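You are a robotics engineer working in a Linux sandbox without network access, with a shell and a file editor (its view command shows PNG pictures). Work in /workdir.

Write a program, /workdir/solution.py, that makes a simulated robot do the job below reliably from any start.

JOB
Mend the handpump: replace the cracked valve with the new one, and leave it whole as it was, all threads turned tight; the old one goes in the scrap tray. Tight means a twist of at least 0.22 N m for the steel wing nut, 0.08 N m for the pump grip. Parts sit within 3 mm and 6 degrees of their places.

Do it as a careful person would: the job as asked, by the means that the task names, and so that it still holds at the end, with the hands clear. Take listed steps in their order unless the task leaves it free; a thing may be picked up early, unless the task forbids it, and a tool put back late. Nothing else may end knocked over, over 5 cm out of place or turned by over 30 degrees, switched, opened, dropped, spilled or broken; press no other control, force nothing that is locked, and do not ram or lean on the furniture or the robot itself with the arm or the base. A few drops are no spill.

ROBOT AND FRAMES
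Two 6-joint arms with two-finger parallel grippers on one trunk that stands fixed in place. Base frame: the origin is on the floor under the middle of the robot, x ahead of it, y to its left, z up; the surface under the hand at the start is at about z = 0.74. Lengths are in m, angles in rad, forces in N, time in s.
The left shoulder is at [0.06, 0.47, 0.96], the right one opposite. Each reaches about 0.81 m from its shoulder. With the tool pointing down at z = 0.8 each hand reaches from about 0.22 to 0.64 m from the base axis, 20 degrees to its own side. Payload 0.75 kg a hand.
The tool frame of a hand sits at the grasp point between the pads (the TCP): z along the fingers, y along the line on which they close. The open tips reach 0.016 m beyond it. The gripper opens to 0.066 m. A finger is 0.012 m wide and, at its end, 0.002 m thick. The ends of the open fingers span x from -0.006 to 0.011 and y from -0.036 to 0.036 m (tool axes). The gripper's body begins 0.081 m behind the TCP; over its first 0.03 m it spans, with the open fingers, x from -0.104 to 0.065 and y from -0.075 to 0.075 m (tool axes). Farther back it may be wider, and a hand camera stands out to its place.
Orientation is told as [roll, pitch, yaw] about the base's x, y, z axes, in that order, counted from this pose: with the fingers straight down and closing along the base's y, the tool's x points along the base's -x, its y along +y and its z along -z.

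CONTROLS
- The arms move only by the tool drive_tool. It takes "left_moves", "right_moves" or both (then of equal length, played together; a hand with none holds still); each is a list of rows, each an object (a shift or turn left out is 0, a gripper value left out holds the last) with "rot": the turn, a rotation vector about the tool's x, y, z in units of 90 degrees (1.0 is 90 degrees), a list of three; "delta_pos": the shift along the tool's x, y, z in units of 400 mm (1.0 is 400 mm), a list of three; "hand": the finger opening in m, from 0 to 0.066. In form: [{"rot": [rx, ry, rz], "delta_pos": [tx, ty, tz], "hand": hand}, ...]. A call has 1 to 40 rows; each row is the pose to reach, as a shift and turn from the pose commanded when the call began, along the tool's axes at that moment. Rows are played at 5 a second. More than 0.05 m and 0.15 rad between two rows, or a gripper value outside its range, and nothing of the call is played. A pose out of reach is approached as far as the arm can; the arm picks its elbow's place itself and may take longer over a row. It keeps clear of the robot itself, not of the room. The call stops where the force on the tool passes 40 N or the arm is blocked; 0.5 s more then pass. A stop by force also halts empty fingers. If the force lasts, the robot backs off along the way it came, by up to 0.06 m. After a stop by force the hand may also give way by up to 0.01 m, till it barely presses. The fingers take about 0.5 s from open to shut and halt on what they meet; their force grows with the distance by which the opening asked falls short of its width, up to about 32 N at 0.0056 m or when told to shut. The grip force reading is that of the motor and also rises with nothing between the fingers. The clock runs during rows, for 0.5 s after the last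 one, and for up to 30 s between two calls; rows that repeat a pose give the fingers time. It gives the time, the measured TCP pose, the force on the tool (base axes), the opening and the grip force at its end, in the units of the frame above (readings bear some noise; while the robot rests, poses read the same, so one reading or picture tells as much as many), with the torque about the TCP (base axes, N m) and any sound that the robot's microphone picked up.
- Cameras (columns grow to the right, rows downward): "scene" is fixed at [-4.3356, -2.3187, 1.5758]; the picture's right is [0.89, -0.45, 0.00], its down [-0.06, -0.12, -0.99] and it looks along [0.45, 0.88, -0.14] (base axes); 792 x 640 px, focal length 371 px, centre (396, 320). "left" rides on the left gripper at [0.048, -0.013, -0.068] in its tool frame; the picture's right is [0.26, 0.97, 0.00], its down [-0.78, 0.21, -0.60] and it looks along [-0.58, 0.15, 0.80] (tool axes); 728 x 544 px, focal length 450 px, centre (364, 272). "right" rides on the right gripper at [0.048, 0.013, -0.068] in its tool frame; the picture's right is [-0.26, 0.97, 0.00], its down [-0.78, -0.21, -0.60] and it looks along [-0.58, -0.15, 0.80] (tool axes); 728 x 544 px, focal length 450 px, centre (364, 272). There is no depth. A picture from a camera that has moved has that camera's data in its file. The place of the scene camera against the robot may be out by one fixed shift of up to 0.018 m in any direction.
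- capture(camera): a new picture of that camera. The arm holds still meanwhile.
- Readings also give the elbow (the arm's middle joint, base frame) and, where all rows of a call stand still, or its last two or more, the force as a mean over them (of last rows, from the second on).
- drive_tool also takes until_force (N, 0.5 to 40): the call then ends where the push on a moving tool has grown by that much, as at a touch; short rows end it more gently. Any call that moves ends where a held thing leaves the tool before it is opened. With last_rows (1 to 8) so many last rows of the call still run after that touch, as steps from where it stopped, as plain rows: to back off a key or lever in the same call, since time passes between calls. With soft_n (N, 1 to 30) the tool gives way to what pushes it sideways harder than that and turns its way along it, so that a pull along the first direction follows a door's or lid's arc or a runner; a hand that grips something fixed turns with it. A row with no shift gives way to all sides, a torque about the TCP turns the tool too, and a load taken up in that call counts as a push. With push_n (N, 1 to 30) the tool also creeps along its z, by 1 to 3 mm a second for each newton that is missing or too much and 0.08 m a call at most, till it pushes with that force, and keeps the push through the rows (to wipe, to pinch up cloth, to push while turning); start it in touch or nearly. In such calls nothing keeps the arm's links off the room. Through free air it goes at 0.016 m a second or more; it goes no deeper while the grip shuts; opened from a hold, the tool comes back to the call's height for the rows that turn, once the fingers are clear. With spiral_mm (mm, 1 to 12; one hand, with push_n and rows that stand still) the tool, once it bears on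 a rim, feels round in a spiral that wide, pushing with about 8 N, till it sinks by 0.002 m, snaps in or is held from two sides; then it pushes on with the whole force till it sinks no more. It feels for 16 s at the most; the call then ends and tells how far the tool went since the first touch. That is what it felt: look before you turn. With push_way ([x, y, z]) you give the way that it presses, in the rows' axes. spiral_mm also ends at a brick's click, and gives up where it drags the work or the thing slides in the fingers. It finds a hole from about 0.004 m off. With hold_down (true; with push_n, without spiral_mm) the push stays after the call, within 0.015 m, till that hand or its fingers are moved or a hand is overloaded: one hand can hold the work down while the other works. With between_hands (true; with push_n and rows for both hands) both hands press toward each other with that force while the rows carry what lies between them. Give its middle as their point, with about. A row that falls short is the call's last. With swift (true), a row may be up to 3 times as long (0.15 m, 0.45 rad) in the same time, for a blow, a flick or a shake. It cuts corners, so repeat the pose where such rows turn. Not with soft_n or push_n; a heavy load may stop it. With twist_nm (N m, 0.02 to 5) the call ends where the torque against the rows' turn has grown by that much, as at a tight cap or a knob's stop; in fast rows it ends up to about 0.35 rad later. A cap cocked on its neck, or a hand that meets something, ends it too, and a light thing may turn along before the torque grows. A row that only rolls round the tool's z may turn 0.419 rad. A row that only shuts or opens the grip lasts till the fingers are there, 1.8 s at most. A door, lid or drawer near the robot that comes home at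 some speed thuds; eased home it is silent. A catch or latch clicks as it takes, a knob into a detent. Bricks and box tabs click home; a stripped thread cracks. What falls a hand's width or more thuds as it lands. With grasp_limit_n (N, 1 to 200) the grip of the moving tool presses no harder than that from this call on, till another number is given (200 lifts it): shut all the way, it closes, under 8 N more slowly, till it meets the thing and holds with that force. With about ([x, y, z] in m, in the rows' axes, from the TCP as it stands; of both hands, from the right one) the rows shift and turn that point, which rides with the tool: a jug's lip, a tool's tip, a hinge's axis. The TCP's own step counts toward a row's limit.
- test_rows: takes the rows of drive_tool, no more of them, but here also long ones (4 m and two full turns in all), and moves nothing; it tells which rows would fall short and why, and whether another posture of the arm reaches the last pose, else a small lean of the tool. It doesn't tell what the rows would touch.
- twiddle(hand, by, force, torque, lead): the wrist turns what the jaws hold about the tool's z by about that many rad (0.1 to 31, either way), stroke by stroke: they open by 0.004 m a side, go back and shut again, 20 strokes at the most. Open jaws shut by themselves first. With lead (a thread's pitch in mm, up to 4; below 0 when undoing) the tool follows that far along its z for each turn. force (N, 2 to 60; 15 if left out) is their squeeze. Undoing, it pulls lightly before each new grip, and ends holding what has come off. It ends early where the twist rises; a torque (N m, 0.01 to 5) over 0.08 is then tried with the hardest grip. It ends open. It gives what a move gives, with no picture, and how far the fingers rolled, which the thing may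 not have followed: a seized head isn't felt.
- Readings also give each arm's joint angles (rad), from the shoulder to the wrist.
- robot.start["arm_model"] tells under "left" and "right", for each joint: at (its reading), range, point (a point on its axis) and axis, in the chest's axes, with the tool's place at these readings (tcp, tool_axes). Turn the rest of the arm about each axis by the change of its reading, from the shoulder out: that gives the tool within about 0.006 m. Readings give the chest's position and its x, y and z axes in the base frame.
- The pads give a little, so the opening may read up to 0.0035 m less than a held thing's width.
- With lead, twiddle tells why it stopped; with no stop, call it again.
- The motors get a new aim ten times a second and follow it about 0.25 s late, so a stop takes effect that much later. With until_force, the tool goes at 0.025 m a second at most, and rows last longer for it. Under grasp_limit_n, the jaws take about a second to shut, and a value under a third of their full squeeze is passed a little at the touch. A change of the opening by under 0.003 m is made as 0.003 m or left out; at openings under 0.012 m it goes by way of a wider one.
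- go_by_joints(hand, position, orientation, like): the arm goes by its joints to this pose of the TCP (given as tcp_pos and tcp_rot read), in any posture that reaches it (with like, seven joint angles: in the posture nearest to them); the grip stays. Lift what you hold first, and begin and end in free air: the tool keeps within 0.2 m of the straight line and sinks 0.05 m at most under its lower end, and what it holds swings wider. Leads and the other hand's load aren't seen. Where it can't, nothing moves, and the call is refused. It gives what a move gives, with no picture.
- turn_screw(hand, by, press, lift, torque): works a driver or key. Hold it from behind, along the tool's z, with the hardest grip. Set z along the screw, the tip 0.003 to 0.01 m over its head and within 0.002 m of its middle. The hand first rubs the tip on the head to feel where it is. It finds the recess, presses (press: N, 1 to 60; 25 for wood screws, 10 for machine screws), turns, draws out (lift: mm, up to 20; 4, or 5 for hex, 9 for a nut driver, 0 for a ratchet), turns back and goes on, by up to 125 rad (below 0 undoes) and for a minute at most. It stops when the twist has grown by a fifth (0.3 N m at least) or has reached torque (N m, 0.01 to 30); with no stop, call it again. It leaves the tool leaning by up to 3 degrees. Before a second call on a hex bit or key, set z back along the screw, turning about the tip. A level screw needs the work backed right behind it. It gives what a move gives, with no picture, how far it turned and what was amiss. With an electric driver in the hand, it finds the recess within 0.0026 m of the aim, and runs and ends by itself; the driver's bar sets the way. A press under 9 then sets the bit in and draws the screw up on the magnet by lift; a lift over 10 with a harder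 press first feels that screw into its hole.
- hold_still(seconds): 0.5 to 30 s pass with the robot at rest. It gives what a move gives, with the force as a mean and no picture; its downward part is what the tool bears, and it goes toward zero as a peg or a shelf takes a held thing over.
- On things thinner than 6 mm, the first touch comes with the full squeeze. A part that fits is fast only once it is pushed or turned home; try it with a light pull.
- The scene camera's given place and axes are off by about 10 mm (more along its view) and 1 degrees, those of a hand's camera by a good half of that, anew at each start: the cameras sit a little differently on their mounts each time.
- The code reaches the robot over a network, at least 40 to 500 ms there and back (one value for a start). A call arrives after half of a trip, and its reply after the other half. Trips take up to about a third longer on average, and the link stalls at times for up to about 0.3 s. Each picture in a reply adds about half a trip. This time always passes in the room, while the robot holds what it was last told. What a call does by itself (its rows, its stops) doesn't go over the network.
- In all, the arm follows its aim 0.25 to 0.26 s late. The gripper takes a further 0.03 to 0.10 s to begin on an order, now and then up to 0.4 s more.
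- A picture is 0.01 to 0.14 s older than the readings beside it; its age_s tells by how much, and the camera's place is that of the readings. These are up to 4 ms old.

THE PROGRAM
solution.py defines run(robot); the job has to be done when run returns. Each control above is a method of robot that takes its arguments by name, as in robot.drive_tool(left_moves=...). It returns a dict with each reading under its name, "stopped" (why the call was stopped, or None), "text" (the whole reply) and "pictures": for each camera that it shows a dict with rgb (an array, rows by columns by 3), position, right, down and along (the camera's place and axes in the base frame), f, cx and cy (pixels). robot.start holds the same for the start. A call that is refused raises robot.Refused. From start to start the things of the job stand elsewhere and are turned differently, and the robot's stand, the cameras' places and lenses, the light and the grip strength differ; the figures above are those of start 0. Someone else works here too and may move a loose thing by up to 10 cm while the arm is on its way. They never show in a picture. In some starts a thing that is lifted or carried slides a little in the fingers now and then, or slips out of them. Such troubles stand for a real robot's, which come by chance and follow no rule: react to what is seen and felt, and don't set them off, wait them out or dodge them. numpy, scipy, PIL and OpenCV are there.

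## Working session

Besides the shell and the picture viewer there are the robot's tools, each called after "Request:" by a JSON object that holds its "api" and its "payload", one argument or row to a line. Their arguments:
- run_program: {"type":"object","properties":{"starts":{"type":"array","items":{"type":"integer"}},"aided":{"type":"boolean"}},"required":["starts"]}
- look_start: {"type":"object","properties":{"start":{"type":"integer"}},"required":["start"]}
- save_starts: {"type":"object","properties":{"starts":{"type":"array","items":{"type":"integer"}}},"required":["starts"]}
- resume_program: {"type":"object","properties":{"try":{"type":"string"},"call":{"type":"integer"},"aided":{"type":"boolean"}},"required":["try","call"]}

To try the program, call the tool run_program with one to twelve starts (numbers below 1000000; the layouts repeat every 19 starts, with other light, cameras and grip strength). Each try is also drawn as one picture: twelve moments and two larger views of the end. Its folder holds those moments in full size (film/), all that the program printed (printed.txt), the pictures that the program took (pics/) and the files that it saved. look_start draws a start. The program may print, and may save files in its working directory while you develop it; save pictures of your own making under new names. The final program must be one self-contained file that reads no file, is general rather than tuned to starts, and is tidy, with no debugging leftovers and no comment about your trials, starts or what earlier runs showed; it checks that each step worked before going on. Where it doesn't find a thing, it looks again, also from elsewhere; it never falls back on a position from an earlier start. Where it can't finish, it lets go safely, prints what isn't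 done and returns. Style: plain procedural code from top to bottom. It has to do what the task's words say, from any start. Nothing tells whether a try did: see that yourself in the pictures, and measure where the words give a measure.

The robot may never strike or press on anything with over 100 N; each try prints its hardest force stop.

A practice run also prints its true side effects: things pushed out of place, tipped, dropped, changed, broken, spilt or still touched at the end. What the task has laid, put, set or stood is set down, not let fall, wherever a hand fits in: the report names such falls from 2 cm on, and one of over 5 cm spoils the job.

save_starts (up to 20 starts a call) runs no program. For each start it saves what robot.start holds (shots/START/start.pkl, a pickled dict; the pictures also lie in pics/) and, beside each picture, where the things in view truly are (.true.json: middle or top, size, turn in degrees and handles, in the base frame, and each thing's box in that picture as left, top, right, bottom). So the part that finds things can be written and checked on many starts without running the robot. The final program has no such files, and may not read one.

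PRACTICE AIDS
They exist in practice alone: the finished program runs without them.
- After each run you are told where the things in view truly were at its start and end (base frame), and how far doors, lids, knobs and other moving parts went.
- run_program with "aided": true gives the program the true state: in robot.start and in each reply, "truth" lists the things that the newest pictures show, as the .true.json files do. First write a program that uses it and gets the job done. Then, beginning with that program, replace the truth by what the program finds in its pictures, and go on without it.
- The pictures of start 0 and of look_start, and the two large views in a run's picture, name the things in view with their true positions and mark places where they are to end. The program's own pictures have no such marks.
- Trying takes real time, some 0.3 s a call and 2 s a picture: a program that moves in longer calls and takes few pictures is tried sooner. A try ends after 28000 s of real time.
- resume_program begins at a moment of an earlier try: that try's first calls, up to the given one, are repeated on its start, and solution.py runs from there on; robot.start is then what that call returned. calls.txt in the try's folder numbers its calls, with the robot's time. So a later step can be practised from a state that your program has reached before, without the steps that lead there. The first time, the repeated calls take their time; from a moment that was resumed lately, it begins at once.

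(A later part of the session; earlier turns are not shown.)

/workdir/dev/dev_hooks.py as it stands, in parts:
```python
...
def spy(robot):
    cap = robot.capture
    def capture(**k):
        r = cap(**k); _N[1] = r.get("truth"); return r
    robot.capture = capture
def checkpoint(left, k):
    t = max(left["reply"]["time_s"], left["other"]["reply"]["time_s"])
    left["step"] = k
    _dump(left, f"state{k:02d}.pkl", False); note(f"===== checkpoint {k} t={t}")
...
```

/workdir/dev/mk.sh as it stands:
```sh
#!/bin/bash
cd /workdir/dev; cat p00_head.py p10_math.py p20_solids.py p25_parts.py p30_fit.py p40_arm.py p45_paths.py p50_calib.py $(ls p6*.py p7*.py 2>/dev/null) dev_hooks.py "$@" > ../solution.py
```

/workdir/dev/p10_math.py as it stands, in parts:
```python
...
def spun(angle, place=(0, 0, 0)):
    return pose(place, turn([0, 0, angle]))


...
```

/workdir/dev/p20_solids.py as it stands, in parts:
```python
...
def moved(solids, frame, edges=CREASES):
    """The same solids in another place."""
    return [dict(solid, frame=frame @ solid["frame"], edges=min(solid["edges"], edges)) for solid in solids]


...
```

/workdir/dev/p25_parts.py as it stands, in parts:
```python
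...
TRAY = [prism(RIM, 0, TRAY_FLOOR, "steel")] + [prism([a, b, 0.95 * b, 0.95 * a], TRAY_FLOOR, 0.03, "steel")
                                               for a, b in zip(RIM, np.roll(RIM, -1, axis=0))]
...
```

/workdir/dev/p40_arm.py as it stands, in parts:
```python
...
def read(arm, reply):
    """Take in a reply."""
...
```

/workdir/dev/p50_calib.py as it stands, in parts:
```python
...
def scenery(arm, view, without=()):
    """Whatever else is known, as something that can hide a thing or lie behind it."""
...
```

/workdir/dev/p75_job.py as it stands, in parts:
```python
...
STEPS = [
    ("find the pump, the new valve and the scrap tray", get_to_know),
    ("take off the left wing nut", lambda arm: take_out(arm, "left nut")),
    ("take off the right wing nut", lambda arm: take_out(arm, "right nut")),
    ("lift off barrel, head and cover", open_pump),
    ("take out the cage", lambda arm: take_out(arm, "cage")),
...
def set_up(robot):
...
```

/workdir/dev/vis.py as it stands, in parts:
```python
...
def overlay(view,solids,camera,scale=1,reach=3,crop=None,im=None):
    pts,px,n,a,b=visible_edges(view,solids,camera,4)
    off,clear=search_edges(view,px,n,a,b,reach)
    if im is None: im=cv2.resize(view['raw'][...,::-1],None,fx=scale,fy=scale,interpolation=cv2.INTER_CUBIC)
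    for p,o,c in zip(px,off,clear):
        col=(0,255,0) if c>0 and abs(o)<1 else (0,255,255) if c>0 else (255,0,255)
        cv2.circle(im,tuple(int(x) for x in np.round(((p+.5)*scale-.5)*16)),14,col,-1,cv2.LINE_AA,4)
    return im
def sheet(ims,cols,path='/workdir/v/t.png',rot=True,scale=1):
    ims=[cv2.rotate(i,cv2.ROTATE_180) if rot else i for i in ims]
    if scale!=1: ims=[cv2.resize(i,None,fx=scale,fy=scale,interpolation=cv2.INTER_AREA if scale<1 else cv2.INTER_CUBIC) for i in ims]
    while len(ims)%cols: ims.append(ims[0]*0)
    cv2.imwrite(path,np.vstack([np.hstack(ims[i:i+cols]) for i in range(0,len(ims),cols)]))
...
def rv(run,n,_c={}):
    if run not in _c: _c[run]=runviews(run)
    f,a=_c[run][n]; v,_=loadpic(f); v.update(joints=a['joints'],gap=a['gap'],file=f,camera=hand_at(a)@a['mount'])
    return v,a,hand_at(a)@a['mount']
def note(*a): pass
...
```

```bash
cd /workdir; cat dev/p75_job.py dev/dev_hooks.py dev/x7.py dev/vis.py dev/s.py
```

```text
# ---------------------------------------------------------------- the job, step by step

LEFT_TOUR = [(0.27, 0.1, 0.6, 0), (0.26, 0.1, -0.3, 0), (0.24, 0.75, 0.6, 0), (0.24, 0.75, -0.45, 0),
             (0.25, 0.0, 0.0, -1.0), (0.26, 0.1, 0.0, 1.2), (0.25, 0.0, 0.0, 0)]
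RIGHT_TOUR = [(0.32, 0.1, 0.0, 0), (0.3, 0.1, -0.5, 0.6), (0.3, 0.6, 0.5, 0), (0.28, 0.3, 0.0, -0.7)]


def attempts(arm, name, count=5):
    """Count the attempts at a part; before each but the first, look for it unless a hand holds it."""
    thing = arm["things"][name]
    for attempt in range(count):
        if attempt and not thing["holder"]:
            near_home = name in HOMES and thing["at"] is not None and np.linalg.norm((thing["at"][:3, 3] - HOMES[name])[:2]) < 0.05
            if not (near_home and find_in_pump(arm, name)):
                if thing["at"] is not None:
                    thing["at"] = spun(yaw_of(thing["at"]), thing["at"][:3, 3] * [1, 1, 0])
                find(arm, name)
        yield attempt
    raise Trouble(f"the {name} would not stay in the fingers or in its place")


def get_to_know(left):
    right = left["other"]
    make_way(right)
    learn_camera(left)
    find_pump(left)
    learn_arm(left, LEFT_TOUR)
    right["base"] = left["base"]
    make_way(left)
    learn_camera(right)
    learn_arm(right, RIGHT_TOUR)
    find(right, "tray")
    find(right, "new valve")
    make_way(right)
    check_stack(left)


def take_out(arm, name):
    """Take a part out of the pump and stand it on the bench."""
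    thing = arm["things"][name]
    for _ in attempts(arm, name):
        if on_bench(thing) and not thing["holder"]:
            return
        try:
            place = free_place([arm], name)
            if name in NUTS and not thing["holder"]:
                unscrew(arm, name, leans_for(arm, name, place))
            fetch(arm, name, place)
            return set_down(arm, name, place)
        except Slipped as slip:
            print(slip)


def put_in(arm, name):
    """Put a part from the bench into the pump; a nut, on the end of its rod."""
    thing = arm["things"][name]
    place = HOMES[name] + (FREE_HEIGHT * UP if name in NUTS else 0)
    for _ in attempts(arm, name):
        try:
            if not sits(thing, place):
                fetch(arm, name, place)
                fit_in(arm, name, place, (ROD_TOP if name in NUTS else SEAT_RIM) - place[2])
                if not (see_in_pump(arm, look(arm), name) and sits(thing, place)):
                    raise Slipped(f"the {name} does not sit as it should")
            return
        except Slipped as slip:
            print(slip)


def sits(thing, place):
    return not thing["holder"] and np.linalg.norm(thing["at"][:3, 3] - place) < 0.0028 and tilt_of(thing["at"]) < 0.09


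def scrap_old_valve(left):
    things, name = left["things"], "old valve"
    for _ in attempts(left, name, 6):
        try:
            if in_tray(things):
                return
            place = apply(things["tray"]["at"], TRAY_FLOOR * UP)
            costs = [(min([lean + cost for lean, cost in leans_for(one, name, place).items()] + [np.inf]), one)
                     for one in (left, left["other"])]
            arm = left if costs[0][0] < max(costs[1][0], 0.65) else left["other"]
            fetch(arm, name, place)
            at = bring_over(arm, name, place, 0.07)
            view = look(arm)
            see_in_hand(arm, view, name)
            if not spot(arm, view, "tray", place, 0.1):
                find(arm, "tray")
            floor = apply(things["tray"]["at"], TRAY_FLOOR * UP)
            if np.linalg.norm(floor - place) > 0.012 or apart(place_of(things[name]), above(at, 0.07))[0] > 0.012:
                raise Slipped("the tray is not where it was")
            lower(arm, name, pose(floor, at[:3, :3]))
            if not (best_fit(arm, look(arm), name, [things[name]["at"]], ANY_WAY, least=0.4) and in_tray(things)):
                raise Slipped("the old valve is not seen in the tray")
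            make_way(left["other"])
            return
        except Slipped as slip:
            print(slip)


def in_tray(things):
    valve = things["old valve"]
    return not valve["holder"] and (np.abs((inverse(things["tray"]["at"]) @ valve["at"])[:3, 3]) < [0.05, 0.035, 0.015]).all()


def open_pump(arm):
    for _ in range(3):
        try:
            if at_home(arm["things"], "barrel", 0.01):
                lift_off_stack(arm)
            return
        except Slipped as slip:
            print(slip)
            check_stack(arm)
    raise Trouble("the barrel would not stay in the fingers")


def close_pump(arm):
    for _ in range(4):
        try:
            check_stack(arm)
            if at_home(arm["things"], "barrel"):
                return square_grip(arm)
            put_back_stack(arm)
        except Slipped as slip:
            print(slip)
    raise Trouble("the pump's upper part does not sit on its base")


def screw_on(arm, name):
    for _ in attempts(arm, name, 3):
        try:
            put_in(arm, name)
            return run_down(arm, name, 0.0003)
        except Slipped as slip:
            print(slip)


STEPS = [
    ("find the pump, the new valve and the scrap tray", get_to_know),
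    ("take off the left wing nut", lambda arm: take_out(arm, "left nut")),
    ("take off the right wing nut", lambda arm: take_out(arm, "right nut")),
    ("lift off barrel, head and cover", open_pump),
    ("take out the cage", lambda arm: take_out(arm, "cage")),
    ("put the cracked valve in the scrap tray", scrap_old_valve),
    ("put in the new valve", lambda arm: put_in(arm, "new valve")),
    ("put back the cage", lambda arm: put_in(arm, "cage")),
    ("put back barrel, head and cover", close_pump),
    ("screw on the left wing nut", lambda arm: screw_on(arm, "left nut")),
    ("screw on the right wing nut", lambda arm: screw_on(arm, "right nut")),
]


def set_up(robot):
    things = {name: new_thing(solids, pose(HOMES[name]) if name not in ("new valve", "tray") else None)
              for name, solids in SHAPES.items()}
    left, right = new_arm(robot, "left", things), new_arm(robot, "right", things)
    left["other"], right["other"] = right, left
    return left


import pickle, time, io
np.set_printoptions(precision=2, suppress=True, linewidth=220)
_LOG = open("log.txt", "w")
_N = [0, 0]
def note(*a):
    print(*a, file=_LOG, flush=True)
def trace(arm, n):
    r = arm["reply"]; h = hand_at(arm)
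    extra = [l for l in r["text"].split("\n") if not l.startswith(("left_", "right_", "chest", "time", "stops so far", "left joints", "right joints"))]
    note(f"   . {arm['side'][0]} t={r['time_s']} n={n} p={h[:3,3]*1000} gap={arm['gap']*1000:.1f} F={arm['force']} T={arm['torque']} lag={np.degrees(arm['aim']-arm['joints'])}", r["stopped"] or "", extra or "")
def _dump(arm, name, light):
    class P(pickle.Pickler):
        def persistent_id(self, o):
            if o is arm["robot"]: return "robot"
            if isinstance(o, dict) and "text" in o and "stopped" in o: return "reply"
            if light and any(o is t["skin"] for t in arm["things"].values()): return "skin"
    with open(name, "wb") as f: P(f).dump(arm)
def _load(name, robot=None):
    class U(pickle.Unpickler):
        def persistent_load(self, k): return robot if k == "robot" else None
    return U(open(name, "rb")).load()
def keep(arm, view):
    _N[0] += 1
    _dump(arm, f"view{_N[0]:03d}.pkl", True)
    note(f"picture {_N[0]} {arm['side']} t={arm['reply']['time_s']}")
    for t in _N[1] or []:
        if "centre" in t and "crusher" not in t["name"]:
            note("      TRUTH", t["name"], t["centre"], "yaw", t["yaw"], "tilt", t["tilt"], t["foot_top_z"])
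def spy(robot):
    cap = robot.capture
    def capture(**k):
        r = cap(**k); _N[1] = r.get("truth"); return r
    robot.capture = capture
def checkpoint(left, k):
    t = max(left["reply"]["time_s"], left["other"]["reply"]["time_s"])
    left["step"] = k
    _dump(left, f"state{k:02d}.pkl", False); note(f"===== checkpoint {k} t={t}")
def restore(robot, name):
    left = _load(name, robot); r = robot.hold_still(seconds=0.5)
    for a in (left, left["other"]): read(a, r)
    for k,S in SHAPES.items(): left['things'][k].update(solids=S,skin=skin(S))
    return left, left["other"]
def creep(L,name,axes,most):
    T=L['things']
    for k in range(6):
        if stroke(L,name,axes,-1.7,.06,twist_nm=.1)<-1.5: continue
        r0=L['joints'][5]; ok=False
        while L['aim'][5]>-3.0:
            send(L,[rolled(L['aim'],L['aim'][5]-.03)]*2)
            note('TWIST',name,np.degrees(L['aim'][5]).round(2),np.degrees(L['joints'][5]).round(2),round(twist_of(L),3),L['gap'],L['reply']['left_finger_force'])
            if twist_of(L)>most or 'crack' in L['reply']['text']: ok=True; break
        T[name]['at']=T[name]['at']@spun(L['joints'][5]-r0)
        if ok: break
    check_nut(L,name,axes)
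def run(robot):
    spy(robot)
    L=set_up(robot)
    for k,(title,step) in enumerate(STEPS):
        note('#####',title); step(L); checkpoint(L,k+1)
    A={n:fork_axes(L,n) for n in NUTS}
    for most in (.15,.28,.45):
        for name in list(NUTS)[::-1]:
            check_nut(L,name,A[name])
            creep(L,name,A[name],most)
        checkpoint(L,int(most*100))
    creep(L,'left nut',A['left nut'],2.2)
import json,os,glob
here=os.path.dirname(os.path.abspath(__file__))
for f in ['p00_head.py','p10_math.py','p20_solids.py','p25_parts.py','p30_fit.py','p40_arm.py','p45_paths.py','p50_calib.py']+sorted(os.path.basename(f) for f in glob.glob(here+'/p[67]*.py')):
    exec(compile(open(os.path.join(here,f)).read(),f,'exec'))
np.set_printoptions(precision=4, suppress=True, linewidth=170)
def loadpic(path):
    c=json.load(open(path.replace('.png','.json'))); c['rgb']=cv2.imread(path)[...,::-1].copy()
    v=prepare(c); v['raw']=c['rgb']
    A=np.array([c['right'],c['down'],c['along']]).T
    u,_,w=np.linalg.svd(A)
    return v,pose(c['position'],u@w)
def overlay(view,solids,camera,scale=1,reach=3,crop=None,im=None):
    pts,px,n,a,b=visible_edges(view,solids,camera,4)
    off,clear=search_edges(view,px,n,a,b,reach)
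    if im is None: im=cv2.resize(view['raw'][...,::-1],None,fx=scale,fy=scale,interpolation=cv2.INTER_CUBIC)
    for p,o,c in zip(px,off,clear):
        col=(0,255,0) if c>0 and abs(o)<1 else (0,255,255) if c>0 else (255,0,255)
        cv2.circle(im,tuple(int(x) for x in np.round(((p+.5)*scale-.5)*16)),14,col,-1,cv2.LINE_AA,4)
    return im
def sheet(ims,cols,path='/workdir/v/t.png',rot=True,scale=1):
    ims=[cv2.rotate(i,cv2.ROTATE_180) if rot else i for i in ims]
    if scale!=1: ims=[cv2.resize(i,None,fx=scale,fy=scale,interpolation=cv2.INTER_AREA if scale<1 else cv2.INTER_CUBIC) for i in ims]
    while len(ims)%cols: ims.append(ims[0]*0)
    cv2.imwrite(path,np.vstack([np.hstack(ims[i:i+cols]) for i in range(0,len(ims),cols)]))
import pickle,glob
def _load(name):
    class U(pickle.Unpickler):
        def persistent_load(self,k): return None
    a=U(open(name,'rb')).load()
    for t in a.get('things',{}).values():
        if isinstance(t,dict) and t.get('skin',0) is None: t['skin']=_skin(t['solids'])
    if isinstance(a.get('things',{}).get('base'),dict): fresh(a['things'])
    return a
def fresh(T):
    for k,S in SHAPES.items(): T[k]['solids']=S
_sk={}
def _skin(s):
    k=pickle.dumps(s)
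    if k not in _sk: _sk[k]=skin(s)
    return _sk[k]
def runviews(run):
    """views of a run: dict n -> (view, arm dict, camera in pump frame)"""
    d='/workdir/runs/'+run
    pk=sorted(glob.glob(d+'/view*.pkl')); out={}
    arms=[_load(p) for p in pk]
    pics=sorted(glob.glob(d+'/pics/*_left.png')+glob.glob(d+'/pics/*_right.png'),key=lambda f:int(os.path.basename(f).split('_')[0]))[-len(pk):]
    for i,(a,f) in enumerate(zip(arms,pics)):
        out[i+1]=(f,a)
    return out
def rv(run,n,_c={}):
    if run not in _c: _c[run]=runviews(run)
    f,a=_c[run][n]; v,_=loadpic(f); v.update(joints=a['joints'],gap=a['gap'],file=f,camera=hand_at(a)@a['mount'])
    return v,a,hand_at(a)@a['mount']
def note(*a): pass
def trace(*a): pass
def keep(*a): pass
import sys,cv2,numpy as np
fs=sys.argv[2:]; cols=int(sys.argv[1])
ims=[cv2.rotate(cv2.imread(f),cv2.ROTATE_180) for f in fs]
for i,f in zip(ims,fs): cv2.putText(i,f.split('/')[-1],(5,18),0,.6,(255,255,0),2)
while len(ims)%cols: ims.append(ims[0]*0)
im=np.vstack([np.hstack(ims[i:i+cols]) for i in range(0,len(ims),cols)])
s=min(1,1900/im.shape[1])
if s<1: im=cv2.resize(im,None,fx=s,fy=s,interpolation=cv2.INTER_AREA)
cv2.imwrite('/workdir/v/t.png',im)
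```

```bash
cd /workdir/dev; cat > x8.py <<'EOF'
def run(robot):
    import traceback
    spy(robot)
    t0=time.time()
    try:
        L=set_up(robot)
        for k,(title,step) in enumerate(STEPS[:1]):
            note('#####',title); step(L); checkpoint(L,k+1)
    except Exception:
        note(traceback.format_exc()); print(traceback.format_exc()[-700:])
    print('real',t0,time.time(),'cpu',time.process_time())
EOF
./mk.sh x8.py
```

```text
(no output)
```

Request:
{"api": "run_program", "payload": {
  "starts": [0,4,5,6],
  "aided": true
}}

```text
start 0: the program ran to its end; ended at 138 s after 59 calls; force stops 0; side effects: none; picture: runs/025_start0/film.png
truly, at the start (base frame, m): new valve middle [0.357, -0.06, 0.751], turned -46.0 degrees; pump barrel middle [0.49, 0.1, 0.82], turned -90.0 degrees; pump cover middle [0.49, 0.1, 0.903], turned -90.0 degrees; steel wing nut middle [0.49, 0.04, 0.913], turned -90.0 degrees; scrap top [0.63, -0.2, 0.744], turned -90.0 degrees
truly, at the end (base frame, m): new valve middle [0.357, -0.06, 0.751], turned -46.0 degrees; pump barrel middle [0.49, 0.1, 0.82], turned -90.0 degrees; pump plunger middle [0.49, 0.1, 0.875], turned -90.0 degrees; spout head middle [0.467, 0.1, 0.875], turned -90.0 degrees; pump cover middle [0.49, 0.1, 0.903], turned -90.0 degrees; steel wing nut middle [0.49, 0.16, 0.913], turned -90.0 degrees; steel wing nut middle [0.49, 0.04, 0.913], turned -90.0 degrees; pump grip middle [0.49, 0.1, 0.948], turned -90.0 degrees; scrap top [0.63, -0.2, 0.744], turned -90.0 degrees
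real 1798373378.2335296 1798373585.2973163 cpu 36.748197234

start 4: the program ran to its end; ended at 133 s after 60 calls; force stops 0; side effects: none; picture: runs/025_start4/film.png
truly, at the start (base frame, m): new valve middle [0.296, 0.049, 0.751], turned 68.0 degrees; pump barrel middle [0.49, 0.3, 0.82], turned -90.0 degrees; spout head middle [0.467, 0.3, 0.875], turned -90.0 degrees; pump cover middle [0.49, 0.3, 0.903], turned -90.0 degrees; steel wing nut middle [0.49, 0.36, 0.913], turned -90.0 degrees; steel wing nut middle [0.49, 0.24, 0.913], turned -90.0 degrees; pump grip middle [0.49, 0.3, 0.948], turned -90.0 degrees
truly, at the end (base frame, m): new valve middle [0.296, 0.049, 0.751], turned 68.0 degrees; pump barrel middle [0.49, 0.3, 0.82], turned -90.0 degrees; spout head middle [0.467, 0.3, 0.875], turned -90.0 degrees; pump cover middle [0.49, 0.3, 0.903], turned -90.0 degrees; steel wing nut middle [0.49, 0.36, 0.913], turned -90.0 degrees; steel wing nut middle [0.49, 0.24, 0.913], turned -90.0 degrees; pump grip middle [0.49, 0.3, 0.948], turned -90.0 degrees; scrap tray middle [0.534, 0.034, 0.755], turned 171.0 degrees; crusher crank middle [0.539, -0.512, 0.773], turned -2.0 degrees
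real 1798373376.9101205 1798373586.1766968 cpu 38.52079753

start 5: the program ran to its end; ended at 117 s after 56 calls; force stops 0; side effects: none; picture: runs/025_start5/film.png
truly, at the start (base frame, m): new valve middle [0.609, 0.187, 0.751], turned -113.0 degrees; pump barrel middle [0.49, 0.2, 0.82], turned -90.0 degrees; spout head middle [0.467, 0.2, 0.875], turned -90.0 degrees; pump cover middle [0.49, 0.2, 0.903], turned -90.0 degrees; steel wing nut middle [0.49, 0.26, 0.913], turned -90.0 degrees; steel wing nut middle [0.49, 0.14, 0.913], turned -90.0 degrees; pump grip middle [0.49, 0.2, 0.948], turned -90.0 degrees; scrap top [0.435, -0.056, 0.744], turned -123.0 degrees
truly, at the end (base frame, m): new valve middle [0.609, 0.187, 0.751], turned -113.0 degrees; pump barrel middle [0.49, 0.2, 0.82], turned -90.0 degrees; pump plunger middle [0.49, 0.2, 0.875], turned -90.0 degrees; spout head middle [0.467, 0.2, 0.875], turned -90.0 degrees; pump cover middle [0.49, 0.2, 0.903], turned -90.0 degrees; steel wing nut middle [0.49, 0.26, 0.913], turned -90.0 degrees; steel wing nut middle [0.49, 0.14, 0.913], turned -90.0 degrees; pump grip middle [0.49, 0.2, 0.948], turned -90.0 degrees; scrap top [0.435, -0.056, 0.744], turned -123.0 degrees; scrap tray middle [0.435, -0.056, 0.755], turned -123.0 degrees; crusher crank middle [0.539, -0.612, 0.773], turned -2.0 degrees
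real 1798373377.0097725 1798373579.0386484 cpu 36.223859941

start 6: the program ran to its end; ended at 159 s after 61 calls; force stops 0; side effects: none; picture: runs/025_start6/film.png
truly, at the start (base frame, m): new valve middle [0.567, -0.004, 0.751], turned -68.0 degrees; pump barrel middle [0.49, 0.15, 0.82], turned -90.0 degrees; spout head middle [0.467, 0.15, 0.875], turned -90.0 degrees; pump cover middle [0.49, 0.15, 0.903], turned -90.0 degrees; steel wing nut middle [0.49, 0.21, 0.913], turned -90.0 degrees; steel wing nut middle [0.49, 0.09, 0.913], turned -90.0 degrees; pump grip middle [0.49, 0.15, 0.948], turned -90.0 degrees; scrap top [0.63, -0.15, 0.744], turned -90.0 degrees
truly, at the end (base frame, m): new valve middle [0.567, -0.004, 0.751], turned -68.0 degrees; pump barrel middle [0.49, 0.15, 0.82], turned -90.0 degrees; pump plunger middle [0.49, 0.15, 0.875], turned -90.0 degrees; spout head middle [0.467, 0.15, 0.875], turned -90.0 degrees; pump cover middle [0.49, 0.15, 0.903], turned -90.0 degrees; steel wing nut middle [0.49, 0.21, 0.913], turned -90.0 degrees; steel wing nut middle [0.49, 0.09, 0.913], turned -90.0 degrees; pump grip middle [0.49, 0.15, 0.948], turned -90.0 degrees
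real 1798373378.009159 1798373609.4531848 cpu 39.350132311
```

```bash
cd /workdir/runs; for s in 0 4 5 6; do echo "=========== $s"; grep -v '^   \. \|TRUTH\|leg' 025_start$s/log.txt | cut -c1-200; done
```

```text
=========== 0
##### find the pump, the new valve and the scrap tray
picture 1 left t=9.9
picture 2 left t=11.5
picture 3 left t=13.1
mount 1.0 223 [-0.14  3.41  0.53]
mount 0.975103734439834 235 [-0.21  3.4   0.63]
mount 0.9794238683127572 238 [-0.19  3.1   0.51]
picture 4 left t=15.7
pump [0.5  0.1  0.11] [ 0.48  0.37  0.28  0.13  0.14  0.25  0.23  0.13 -0.01  0.04  0.18  0.32  0.43  0.37  0.32  0.17  0.14  0.26  0.26  0.16  0.01  0.    0.13  0.34]
sight 0.91 366 off [17.8   6.44  5.33] 4.11
picture 5 left t=20.7
sight 0.91 497 off [-0.74 -1.79  0.28] 0.18
picture 6 left t=24.6
sight 0.91 499 off [ 0.41  0.42 -0.31] 0.16
picture 7 left t=29.8
sight 0.88 556 off [-0.2  -1.2  -0.98] 0.41
picture 8 left t=38.0
sight 0.9 528 off [ 0.03  0.27 -0.35] 0.16
picture 9 left t=42.8
sight 0.9 412 off [-0.21  0.02  0.58] 0.27
picture 10 left t=50.3
sight 0.85 515 off [-0.84 -0.28  0.02] 0.21
picture 11 left t=55.4
sight 0.91 556 off [0.04 0.4  0.21] 0.08
offsets left [-0.01 -0.13  0.26  2.88  2.31  0.44] [-0.01 -0.22  0.44  0.72  1.16  0.11 -0.42  0.3   0.1   0.22  0.01  0.14  1.49 -0.84 -0.    0.89 -0.29 -0.11] [0.48 0.09 0.74]
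picture 12 right t=62.5
picture 13 right t=64.1
picture 14 right t=65.6
mount 0.9424778761061947 213 [-3.57  1.28 10.35]
mount 0.9596774193548387 238 [-3.63  1.22 10.36]
mount 0.978021978021978 267 [-3.56  1.2  10.15]
picture 15 right t=69.8
sight 0.9 376 off [-25.68  -1.76  -1.51] 5.96
picture 16 right t=72.7
sight 0.89 423 off [ 0.3  -1.54 -0.52] 0.45
picture 17 right t=77.0
sight 0.89 403 off [-3.46 -2.51  0.19] 0.93
picture 18 right t=81.9
sight 0.91 580 off [-0.28  1.01 -0.  ] 0.2
offsets right [-0.48  0.08 -0.07  3.02 -3.52  1.56] [-0.48  0.14 -0.11  0.76 -1.76  0.39  0.27 -0.64 -0.83 -3.66 -0.61 -0.44 -0.51 -0.25  0.01  0.28  0.4   0.06] [0.5  0.11 0.74]
picture 19 right t=86.8
picture 20 right t=90.0
refit tray 0.02 1 0.09 [295.83 204.31   0.5 ] yaw 87.2 moved [ 0.7  -0.03  0.5 ] [-0.    0.    0.99]
refit tray 0.57 24 0.09 [295.28 208.1    4.09] yaw 177.9 moved [0.15 3.75 4.09] [-0.02 -0.    1.68]
refit tray 0.19 34 0.11 [ 138.74 -283.84   -1.34] yaw 89.6 moved [-1.85 -0.02 -1.34] [ 0.    0.   -0.37]
refit tray 0.44 84 0.15 [ 130.93 -284.42   -6.49] yaw -179.3 moved [-9.67 -0.6  -6.49] [-0.03  0.04  0.66]
picture 21 right t=94.3
picture 22 right t=98.4
refit tray 0.03 3 0.12 [ 120.43 -316.41    0.44] yaw 28.2 moved [ 0.44 -0.83  0.44] [-0.   -0.    0.11]
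refit tray 0.28 15 0.14 [ 117.12 -310.59   -0.18] yaw 125.3 moved [-2.87  4.99 -0.18] [0.  0.  7.2]
picture 23 left t=108.1
picture 24 left t=112.0
refit tray 0.99 111 0.1 [ 138.73 -300.42   -0.75] yaw 89.3 moved [-5.21  8.15 -0.75] [0.1  0.05 0.51]
picture 25 right t=126.7
likely [(0.8, array([-0.13, -0.16])), (0.39, array([-0.32,  0.01]))]
refit new valve 0.87 134 0.01 [-133.34 -159.61    0.77] yaw 0.0 moved [0.57 0.26 0.77] [-0.   -0.01  0.  ]
picture 26 left t=137.3
sight 0.89 357 off [ 0.16 -0.24 -0.41] 0.07
refit barrel 0.97 177 0.1 [ 0.08 -0.13 -0.15] yaw 0.1 moved [ 0.08 -0.13 -0.15] [-0.07 -0.02  0.08]
refit cover 0.98 121 0.1 [ 0.39  0.4  -0.56] yaw 0.4 moved [ 0.31  0.53 -0.41] [ 0.24 -0.07  0.29]
refit grip 0.94 234 0.14 [ 1.22 -0.16 -1.03] yaw 0.2 moved [ 1.15 -0.02 -0.88] [ 0.12 -0.18  0.1 ]
cover miss 0.0007935164978338238
===== checkpoint 1 t=137.3
=========== 4
##### find the pump, the new valve and the scrap tray
picture 1 left t=3.9
picture 2 left t=5.5
picture 3 left t=7.1
mount 0.995575221238938 225 [-3.15 -2.65  9.16]
mount 1.0 248 [-3.16 -2.6   9.06]
mount 0.981203007518797 261 [-3.14 -2.74  8.85]
picture 4 left t=9.8
pump [0.47 0.27 0.11] [0.47 0.2  0.16 0.14 0.17 0.21 0.2  0.22 0.25 0.24 0.37 0.41 0.48 0.24 0.12 0.12 0.19 0.24 0.23 0.21 0.2  0.27 0.39 0.43]
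sight 0.8 314 off [16.16 38.81 -1.68] 6.08
picture 5 left t=15.6
sight 0.8 482 off [-1.36  0.74  0.36] 0.39
picture 6 left t=20.4
sight 0.78 471 off [-0.89 -0.43  0.32] 0.15
picture 7 left t=26.2
sight 0.81 516 off [ 1.4  -0.75 -0.02] 0.41
picture 8 left t=34.4
sight 0.82 502 off [ 0.5   0.23 -0.22] 0.09
picture 9 left t=39.1
sight 0.73 333 off [0.43 0.64 0.59] 0.34
picture 10 left t=46.4
sight 0.79 372 off [ 0.58 -0.39  0.31] 0.28
picture 11 left t=51.4
sight 0.85 470 off [ 0.59  0.05 -0.05] 0.09
offsets left [ 0.01 -0.04  0.14 -4.64  0.69  3.69] [ 0.01 -0.07  0.24 -1.16  0.35  0.92 -0.65  0.03 -0.13  0.15  0.37  0.07  1.32  0.07 -0.02  0.14 -0.4  -0.14] [0.49 0.31 0.74]
picture 12 right t=57.0
picture 13 right t=58.6
picture 14 right t=60.2
mount 0.958904109589041 210 [-6.55 -1.02 14.69]
mount 0.98 245 [-6.64 -1.01 14.54]
mount 0.7333333333333333 198 [-3.7  -2.82  8.11]
mount 0.7773722627737226 213 [-6.57 -0.98 14.26]
mount 0.7773722627737226 213 [-6.57 -0.98 14.26]
picture 15 right t=65.4
sight 0.83 304 off [ -5.73 -12.06   3.4 ] 2.06
picture 16 right t=68.5
sight 0.82 297 off [-0.46 -1.32  0.68] 0.1
picture 17 right t=72.5
sight 0.77 372 off [ 1.53 -2.2  -1.03] 0.9
picture 18 right t=77.4
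sight 0.81 472 off [-1.   -0.9   0.67] 0.09
offsets right [ 0.28 -0.05 -0.15 -0.73 -1.26 -0.65] [ 0.28 -0.08 -0.25 -0.18 -0.63 -0.16  0.14 -1.06  0.5  -1.03 -0.7   0.42 -1.03  0.88 -0.    0.21  0.3   0.04] [0.5  0.3  0.74]
picture 19 right t=82.9
refit tray 0.38 71 0.02 [-47.5  261.82   2.94] yaw 81.0 moved [-0.56  0.39  2.94] [0.   0.03 1.57]
refit tray 0.52 89 0.06 [-44.37 263.29  -5.34] yaw 171.4 moved [ 2.56  1.87 -5.34] [-0.   -0.07  1.97]
picture 20 right t=87.1
picture 21 right t=90.5
refit tray 0.13 44 0.02 [-51.5  263.07   1.55] yaw 81.3 moved [-1.99 -0.58  1.55] [-0.    0.    0.72]
refit tray 0.32 204 0.04 [-44.62 265.23  -4.25] yaw 171.1 moved [ 4.89  1.58 -4.25] [ 0.   -0.09  0.55]
picture 22 right t=95.5
picture 23 left t=105.0
refit tray 0.07 7 0.09 [ 85.87 649.83  -0.02] yaw 85.3 moved [ 3.04 -0.55 -0.02] [-0.    0.   -4.67]
refit tray 0.02 2 0.09 [ 84.1  650.4   -0.01] yaw -179.0 moved [ 1.27  0.02 -0.01] [0. 0. 1.]
picture 24 left t=108.5
picture 25 left t=111.5
refit tray 0.0 0 0.08 [-301.63  630.2     0.  ] yaw 90.0 moved [0. 0. 0.] [0. 0. 0.]
refit tray 0.0 0 0.08 [-301.63  630.2     0.  ] yaw 180.0 moved [0. 0. 0.] [0. 0. 0.]
refit tray 0.62 104 0.04 [-54.46 283.77   0.15] yaw 81.0 moved [-4.97 13.75  0.15] [0.01 0.01 0.21]
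refit tray 0.5 112 0.05 [-41.99 266.73  -0.19] yaw 171.1 moved [ 7.51 -3.28 -0.19] [-0.01 -0.05  0.25]
picture 26 right t=123.6
likely [(0.77, array([0.2 , 0.25])), (0.34, array([0.33, 0.2 ])), (0.3, array([0.02, 0.28])), (0.28, array([0.01, 0.23]))]
refit new valve 0.99 146 0.11 [195.99 248.99  -1.  ] yaw -0.0 moved [-0.06 -2.03 -1.  ] [ 0.   -0.01 -0.01]
picture 27 left t=132.8
sight 0.79 365 off [-0.62 -0.14 -0.19] 0.04
refit barrel 0.79 161 0.22 [-0.23  0.05 -0.09] yaw 0.0 moved [-0.23  0.05 -0.09] [0.03 0.07 0.03]
refit cover 0.95 108 0.12 [-1.09  0.08 -0.82] yaw 0.0 moved [-0.86  0.03 -0.73] [ 0.    0.09 -0.01]
refit grip 0.93 155 0.19 [-0.95  0.18 -0.72] yaw -0.0 moved [-0.73  0.14 -0.63] [-0.   -0.03 -0.06]
cover miss 0.0009482633656752634
===== checkpoint 1 t=132.8
=========== 5
##### find the pump, the new valve and the scrap tray
picture 1 left t=4.0
picture 2 left t=5.6
picture 3 left t=7.2
mount 0.995475113122172 220 [-1.66 -3.76 -1.78]
mount 0.9955947136563876 226 [-1.68 -3.76 -1.94]
mount 0.8938775510204081 219 [-2.66 -1.54  1.95]
picture 4 left t=9.7
pump [0.48 0.2  0.11] [0.68 0.47 0.36 0.27 0.25 0.33 0.4  0.37 0.2  0.17 0.25 0.52 0.65 0.46 0.3  0.29 0.33 0.34 0.4  0.31 0.2  0.24 0.24 0.49]
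sight 0.94 375 off [-9.4  -1.45  2.02] 4.45
picture 5 left t=14.6
sight 0.91 462 off [-3.84 -3.39  0.01] 0.12
picture 6 left t=19.3
sight 0.9 544 off [-0.98  1.04 -0.09] 0.08
picture 7 left t=25.2
sight 0.9 608 off [-1.46 -0.19 -1.41] 0.37
picture 8 left t=34.3
sight 0.89 519 off [ 0.13  0.92 -0.99] 0.37
picture 9 left t=39.0
sight 0.91 424 off [-0.25 -0.25  0.44] 0.27
picture 10 left t=46.5
sight 0.9 493 off [ 0.2  -0.29 -0.07] 0.14
picture 11 left t=51.6
sight 0.92 537 off [0.12 0.03 0.39] 0.02
offsets left [-0.   -0.3   0.15  0.6  -1.21  4.25] [-0.   -0.49  0.25  0.15 -0.61  1.06  0.21  0.83  0.01 -0.11  0.04  0.38  0.29 -0.42 -0.03  1.04 -1.03 -0.6 ] [0.5  0.2  0.74]
picture 12 right t=58.2
picture 13 right t=59.7
picture 14 right t=61.3
mount 0.8264840182648402 181 [-0.56 -2.25 -6.66]
mount 0.9049586776859504 219 [-2.27 -0.96 -0.76]
mount 0.9253112033195021 223 [-2.34 -0.83 -0.81]
picture 15 right t=65.8
sight 0.87 390 off [ 3.88  0.67 -2.76] 4.84
picture 16 right t=68.5
sight 0.84 420 off [-0.24  0.25  0.09] 0.32
picture 17 right t=72.3
sight 0.88 449 off [-0.3   0.42  0.06] 0.4
picture 18 right t=77.5
sight 0.89 508 off [1.   1.14 0.35] 0.21
offsets right [ 0.09 -0.24 -0.33 -3.27  0.52 -2.6 ] [ 0.09 -0.4  -0.54 -0.82  0.26 -0.65  0.37  0.55  0.15 -0.2   0.65 -0.6  -1.14 -0.   -0.02  0.09  0.39  0.09] [0.5  0.19 0.75]
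picture 19 right t=82.5
refit tray 0.43 191 0.05 [ -53.75 -252.58   -4.08] yaw 56.4 moved [-2.76  0.06 -4.08] [0.02 0.01 0.11]
refit tray 0.45 92 0.04 [ -37.75 -252.21    4.58] yaw 146.7 moved [13.25  0.42  4.58] [0.   0.03 0.41]
picture 20 right t=86.6
refit tray 0.37 56 0.03 [ -58.4  -254.33   -3.08] yaw 57.0 moved [-0.12 -2.77 -3.08] [-0.02 -0.    0.72]
refit tray 0.05 11 0.05 [ -55.66 -247.22    1.79] yaw 153.0 moved [2.62 4.34 1.79] [ 0.   -0.01  6.67]
picture 21 right t=90.2
picture 22 right t=94.7
refit tray 0.54 142 0.05 [ -56.93 -252.03   -4.56] yaw 56.7 moved [-0.82  1.04 -4.56] [ 0.02  0.04 -0.37]
refit tray 0.67 229 0.03 [ -41.51 -255.93    2.23] yaw 146.7 moved [14.61 -2.85  2.23] [-0.02 -0.   -0.37]
picture 23 right t=98.7
likely [(0.33, array([-0.1 , -0.28])), (0.26, array([-0.07, -0.33])), (0.25, array([-0.04, -0.32])), (0.24, array([-0.33, -0.1 ]))]
refit new valve 0.25 22 0.33 [-104.5  -277.05    0.22] yaw 0.0 moved [ 0.99 -1.23  0.22] [0. 0. 0.]
refit new valve 0.08 11 0.16 [ -72.09 -327.66    0.08] yaw -0.0 moved [1.08 2.04 0.08] [-0.  0. -0.]
refit new valve 0.12 11 0.31 [ -37.91 -314.76   -0.02] yaw 0.0 moved [ 0.78  2.   -0.02] [ 0. -0.  0.]
refit new valve 0.07 1 0.14 [-325.59  -94.39   -0.19] yaw 0.0 moved [ 1.88  0.4  -0.19] [ 0. -0.  0.]
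picture 24 right t=102.6
likely [(0.33, array([-0.05, -0.31]))]
refit new valve 0.15 16 0.32 [ -54.43 -312.12    0.2 ] yaw -0.0 moved [-2.52  0.47  0.2 ] [ 0.  0. -0.]
picture 25 right t=106.5
likely [(0.67, array([ 0.12, -0.01])), (0.32, array([ 0.14, -0.01])), (0.3, array([0.12, 0.02])), (0.26, array([0.15, 0.11]))]
refit new valve 0.85 105 0.04 [117.18 -12.44   0.5 ] yaw 0.0 moved [2.07 2.06 0.5 ] [0.   0.01 0.03]
picture 26 left t=116.9
sight 0.91 365 off [ 0.18 -0.3  -0.36] 0.05
refit barrel 1.0 175 0.02 [ 0.16 -0.05 -0.09] yaw 0.0 moved [ 0.16 -0.05 -0.09] [-0.03 -0.06  0.04]
refit cover 0.97 114 0.14 [ 0.71  0.27 -0.59] yaw 0.2 moved [ 0.55  0.32 -0.5 ] [ 0.16 -0.06  0.12]
refit grip 0.98 251 0.21 [ 0.39 -0.46 -0.62] yaw 0.0 moved [ 0.23 -0.41 -0.53] [-0.04  0.09 -0.01]
cover miss 0.0008429206093491672
===== checkpoint 1 t=116.9
=========== 6
##### find the pump, the new valve and the scrap tray
picture 1 left t=9.2
picture 2 left t=11.4
picture 3 left t=14.0
mount 0.990909090909091 218 [ 1.39 -4.09 -2.48]
mount 0.8958333333333334 215 [-0.02 -0.02  2.96]
mount 0.8723404255319149 205 [ 1.33 -4.13 -2.58]
picture 4 left t=17.1
pump [0.48 0.17 0.11] [0.43 0.33 0.24 0.11 0.05 0.17 0.22 0.18 0.08 0.01 0.11 0.34 0.4  0.32 0.22 0.17 0.1  0.17 0.21 0.14 0.13 0.05 0.07 0.3 ]
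sight 0.92 358 off [-14.77  17.21   4.23] 5.22
picture 5 left t=22.9
sight 0.89 434 off [-6.32 -4.78 -0.32] 0.12
picture 6 left t=28.2
sight 0.88 479 off [-1.31  2.21 -0.51] 0.23
picture 7 left t=34.4
sight 0.86 569 off [-0.73 -1.87 -1.93] 0.55
picture 8 left t=43.3
sight 0.81 481 off [-0.44  1.14 -1.79] 0.39
picture 9 left t=48.4
sight 0.88 395 off [-0.77  0.87  0.59] 0.31
picture 10 left t=56.4
sight 0.88 503 off [ 0.32 -0.92  0.3 ] 0.16
picture 11 left t=62.0
sight 0.93 521 off [-0.22  0.32  0.74] 0.08
offsets left [-0.01 -0.36  0.26  2.37 -2.54  3.65] [-0.01 -0.6   0.44  0.59 -1.27  0.91 -0.37  0.83  0.08 -0.18  0.21  0.47 -0.67  0.68 -0.02  2.28 -1.19 -0.43] [0.5  0.14 0.74]
picture 12 right t=69.9
picture 13 right t=72.1
picture 14 right t=74.3
mount 0.9366515837104072 207 [-0.29  1.69 -0.18]
mount 0.9504132231404959 230 [-0.31  1.72 -0.2 ]
mount 0.943089430894309 232 [-0.34  1.92 -0.26]
picture 15 right t=79.5
sight 0.91 400 off [  0.49 -10.32  -1.89] 2.77
picture 16 right t=83.1
sight 0.87 383 off [-1.46 -0.09 -0.42] 0.2
picture 17 right t=86.9
sight 0.88 430 off [ 0.19 -0.09  0.16] 0.26
picture 18 right t=92.8
sight 0.89 564 off [-1.26  0.91 -0.44] 0.36
offsets right [-0.44 -0.01 -0.34  2.69 -0.71 -0.88] [-0.44 -0.02 -0.56  0.67 -0.36 -0.22  0.27 -0.32 -0.75 -0.95 -0.54 -0.64 -0.57  0.27 -0.01  0.42  0.22  0.07] [0.49 0.16 0.74]
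picture 19 right t=98.4
picture 20 right t=102.9
refit tray 0.55 113 0.06 [ 141.5  -300.13   -3.79] yaw 90.2 moved [ 1.59 -1.76 -3.79] [-0.01  0.05  0.2 ]
refit tray 0.19 50 0.07 [ 140.06 -286.9     0.47] yaw 179.2 moved [ 0.15 11.47  0.47] [-0.01 -0.01 -0.78]
picture 21 right t=107.5
picture 22 right t=112.3
refit tray 0.04 5 0.14 [ 113.21 -314.95   -0.32] yaw 28.8 moved [-0.36  0.63 -0.32] [ 0.   -0.   -0.64]
refit tray 0.16 20 0.15 [ 110.48 -310.     -0.03] yaw 127.9 moved [-3.09  5.58 -0.03] [-0.   -0.    8.38]
picture 23 left t=123.1
picture 24 left t=126.8
refit tray 0.75 113 0.11 [ 138.56 -301.24   -0.53] yaw 89.3 moved [-3.34  7.72 -0.53] [ 0.05 -0.   -0.66]
refit tray 0.15 40 0.09 [ 141.94 -314.28    0.11] yaw -179.5 moved [ 0.04 -5.32  0.11] [-0.02  0.    0.51]
picture 25 right t=142.9
likely [(0.52, array([-0.32, -0.07])), (0.28, array([-0.01, -0.14])), (0.27, array([ 0.04, -0.12])), (0.25, array([ 0.07, -0.15]))]
refit new valve 0.22 11 0.09 [-323.7   -73.28   -0.44] yaw 0.0 moved [ 0.4  -1.13 -0.44] [0. 0. 0.]
refit new valve 0.1 8 0.12 [ -16.16 -135.21    0.49] yaw -0.0 moved [-0.8   3.87  0.49] [-0. -0. -0.]
refit new valve 0.01 1 0.13 [  38.68 -124.44   -0.08] yaw -0.0 moved [ 0.07 -0.47 -0.08] [-0. -0. -0.]
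refit new valve 0.89 40 0.03 [  76.21 -153.02    0.39] yaw -0.0 moved [ 0.9  -0.99  0.39] [ 0. -0. -0.]
picture 26 right t=148.0
likely [(0.76, array([ 0.08, -0.15])), (0.28, array([ 0.2, -0.1])), (0.28, array([ 0.2 , -0.42])), (0.28, array([ 0.2 , -0.19]))]
refit new valve 0.87 110 0.04 [  76.61 -154.42   -0.71] yaw -0.0 moved [ 0.98  0.97 -0.71] [-0.  0. -0.]
picture 27 left t=158.7
sight 0.87 351 off [ 0.15 -0.1  -0.38] 0.05
refit barrel 0.98 162 0.08 [ 0.06  0.03 -0.06] yaw 0.0 moved [ 0.06  0.03 -0.06] [ 0.01 -0.02  0.02]
refit cover 0.98 125 0.08 [ 0.22  0.54 -0.69] yaw 0.3 moved [ 0.16  0.5  -0.63] [0.24 0.02 0.24]
refit grip 0.96 236 0.13 [ 1.19 -0.36 -0.99] yaw 0.1 moved [ 1.13 -0.39 -0.93] [ 0.   -0.14  0.03]
cover miss 0.0010199091093914048
===== checkpoint 1 t=158.7
```

```bash
cd /workdir/dev; cat > /tmp/a.py <<'EOF'
exec(open('/workdir/dev/vis.py').read().replace('__file__','"/workdir/dev/vis.py"'))
ims=[]
for run,n,at in [('025_start0',20,spun(np.pi/2,[.14,-.3,0])),('025_start0',24,spun(np.pi/2,[.14,-.3,0])),('025_start5',19,spun(np.radians(57),[-.055,-.256,0])),('025_start5',22,spun(np.radians(57),[-.055,-.256,0])),('025_start6',20,spun(np.pi/2,[.14,-.3,0])),('025_start6',24,spun(np.pi/2,[.14,-.3,0]))]:
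    v,a,c=rv(run,n)
    ims.append(overlay(v,moved(TRAY,at)+scenery(a,v,['tray']),c))
sheet(ims,3,scale=.88)
EOF
python /tmp/a.py; grep -h -A12 '"scrap' /workdir/shots/5/pics/*right.true.json | head -60
```

```text
{"time_s": 0.0, "things": [{"name": "new valve", "centre": [0.609, 0.187, 0.751], "size": [0.041, 0.041, 0.023], "yaw": -113.0, "tilt": 0, "foot_top_z": [0.74, 0.763]}, {"name": "pump barrel", "centre": [0.49, 0.2, 0.82], "size": [0.058, 0.058, 0.09], "yaw": -90.0, "tilt": 0, "foot_top_z": [0.775, 0.865]}, {"name": "spout head", "centre": [0.467, 0.2, 0.875], "size": [0.142, 0.114, 0.035], "yaw": -90.0, "tilt": 0, "foot_top_z": [0.858, 0.893]}, {"name": "pump cover", "centre": [0.49, 0.2, 0.903], "size": [0.148, 0.068, 0.021], "yaw": -90.0, "tilt": 0, "foot_top_z": [0.893, 0.914]}, {"name": "steel wing nut", "centre": [0.49, 0.26, 0.913], "size": [0.042, 0.018, 0.022], "yaw": -90.0, "tilt": 0, "foot_top_z": [0.902, 0.923]}, {"name": "steel wing nut", "centre": [0.49, 0.14, 0.913], "size": [0.042, 0.018, 0.022], "yaw": -90.0, "tilt": 0, "foot_top_z": [0.902, 0.923]}, {"name": "pump grip", "centre": [0.49, 0.2, 0.948], "size": [0.022, 0.09, 0.033], "yaw": -90.0, "tilt": 0, "foot_top_z": [0.932, 0.965]}, {"name": "scrap", "top": [0.435, -0.056, 0.744], "size": [0.124, 0.094], "yaw": -123.0}]}
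```

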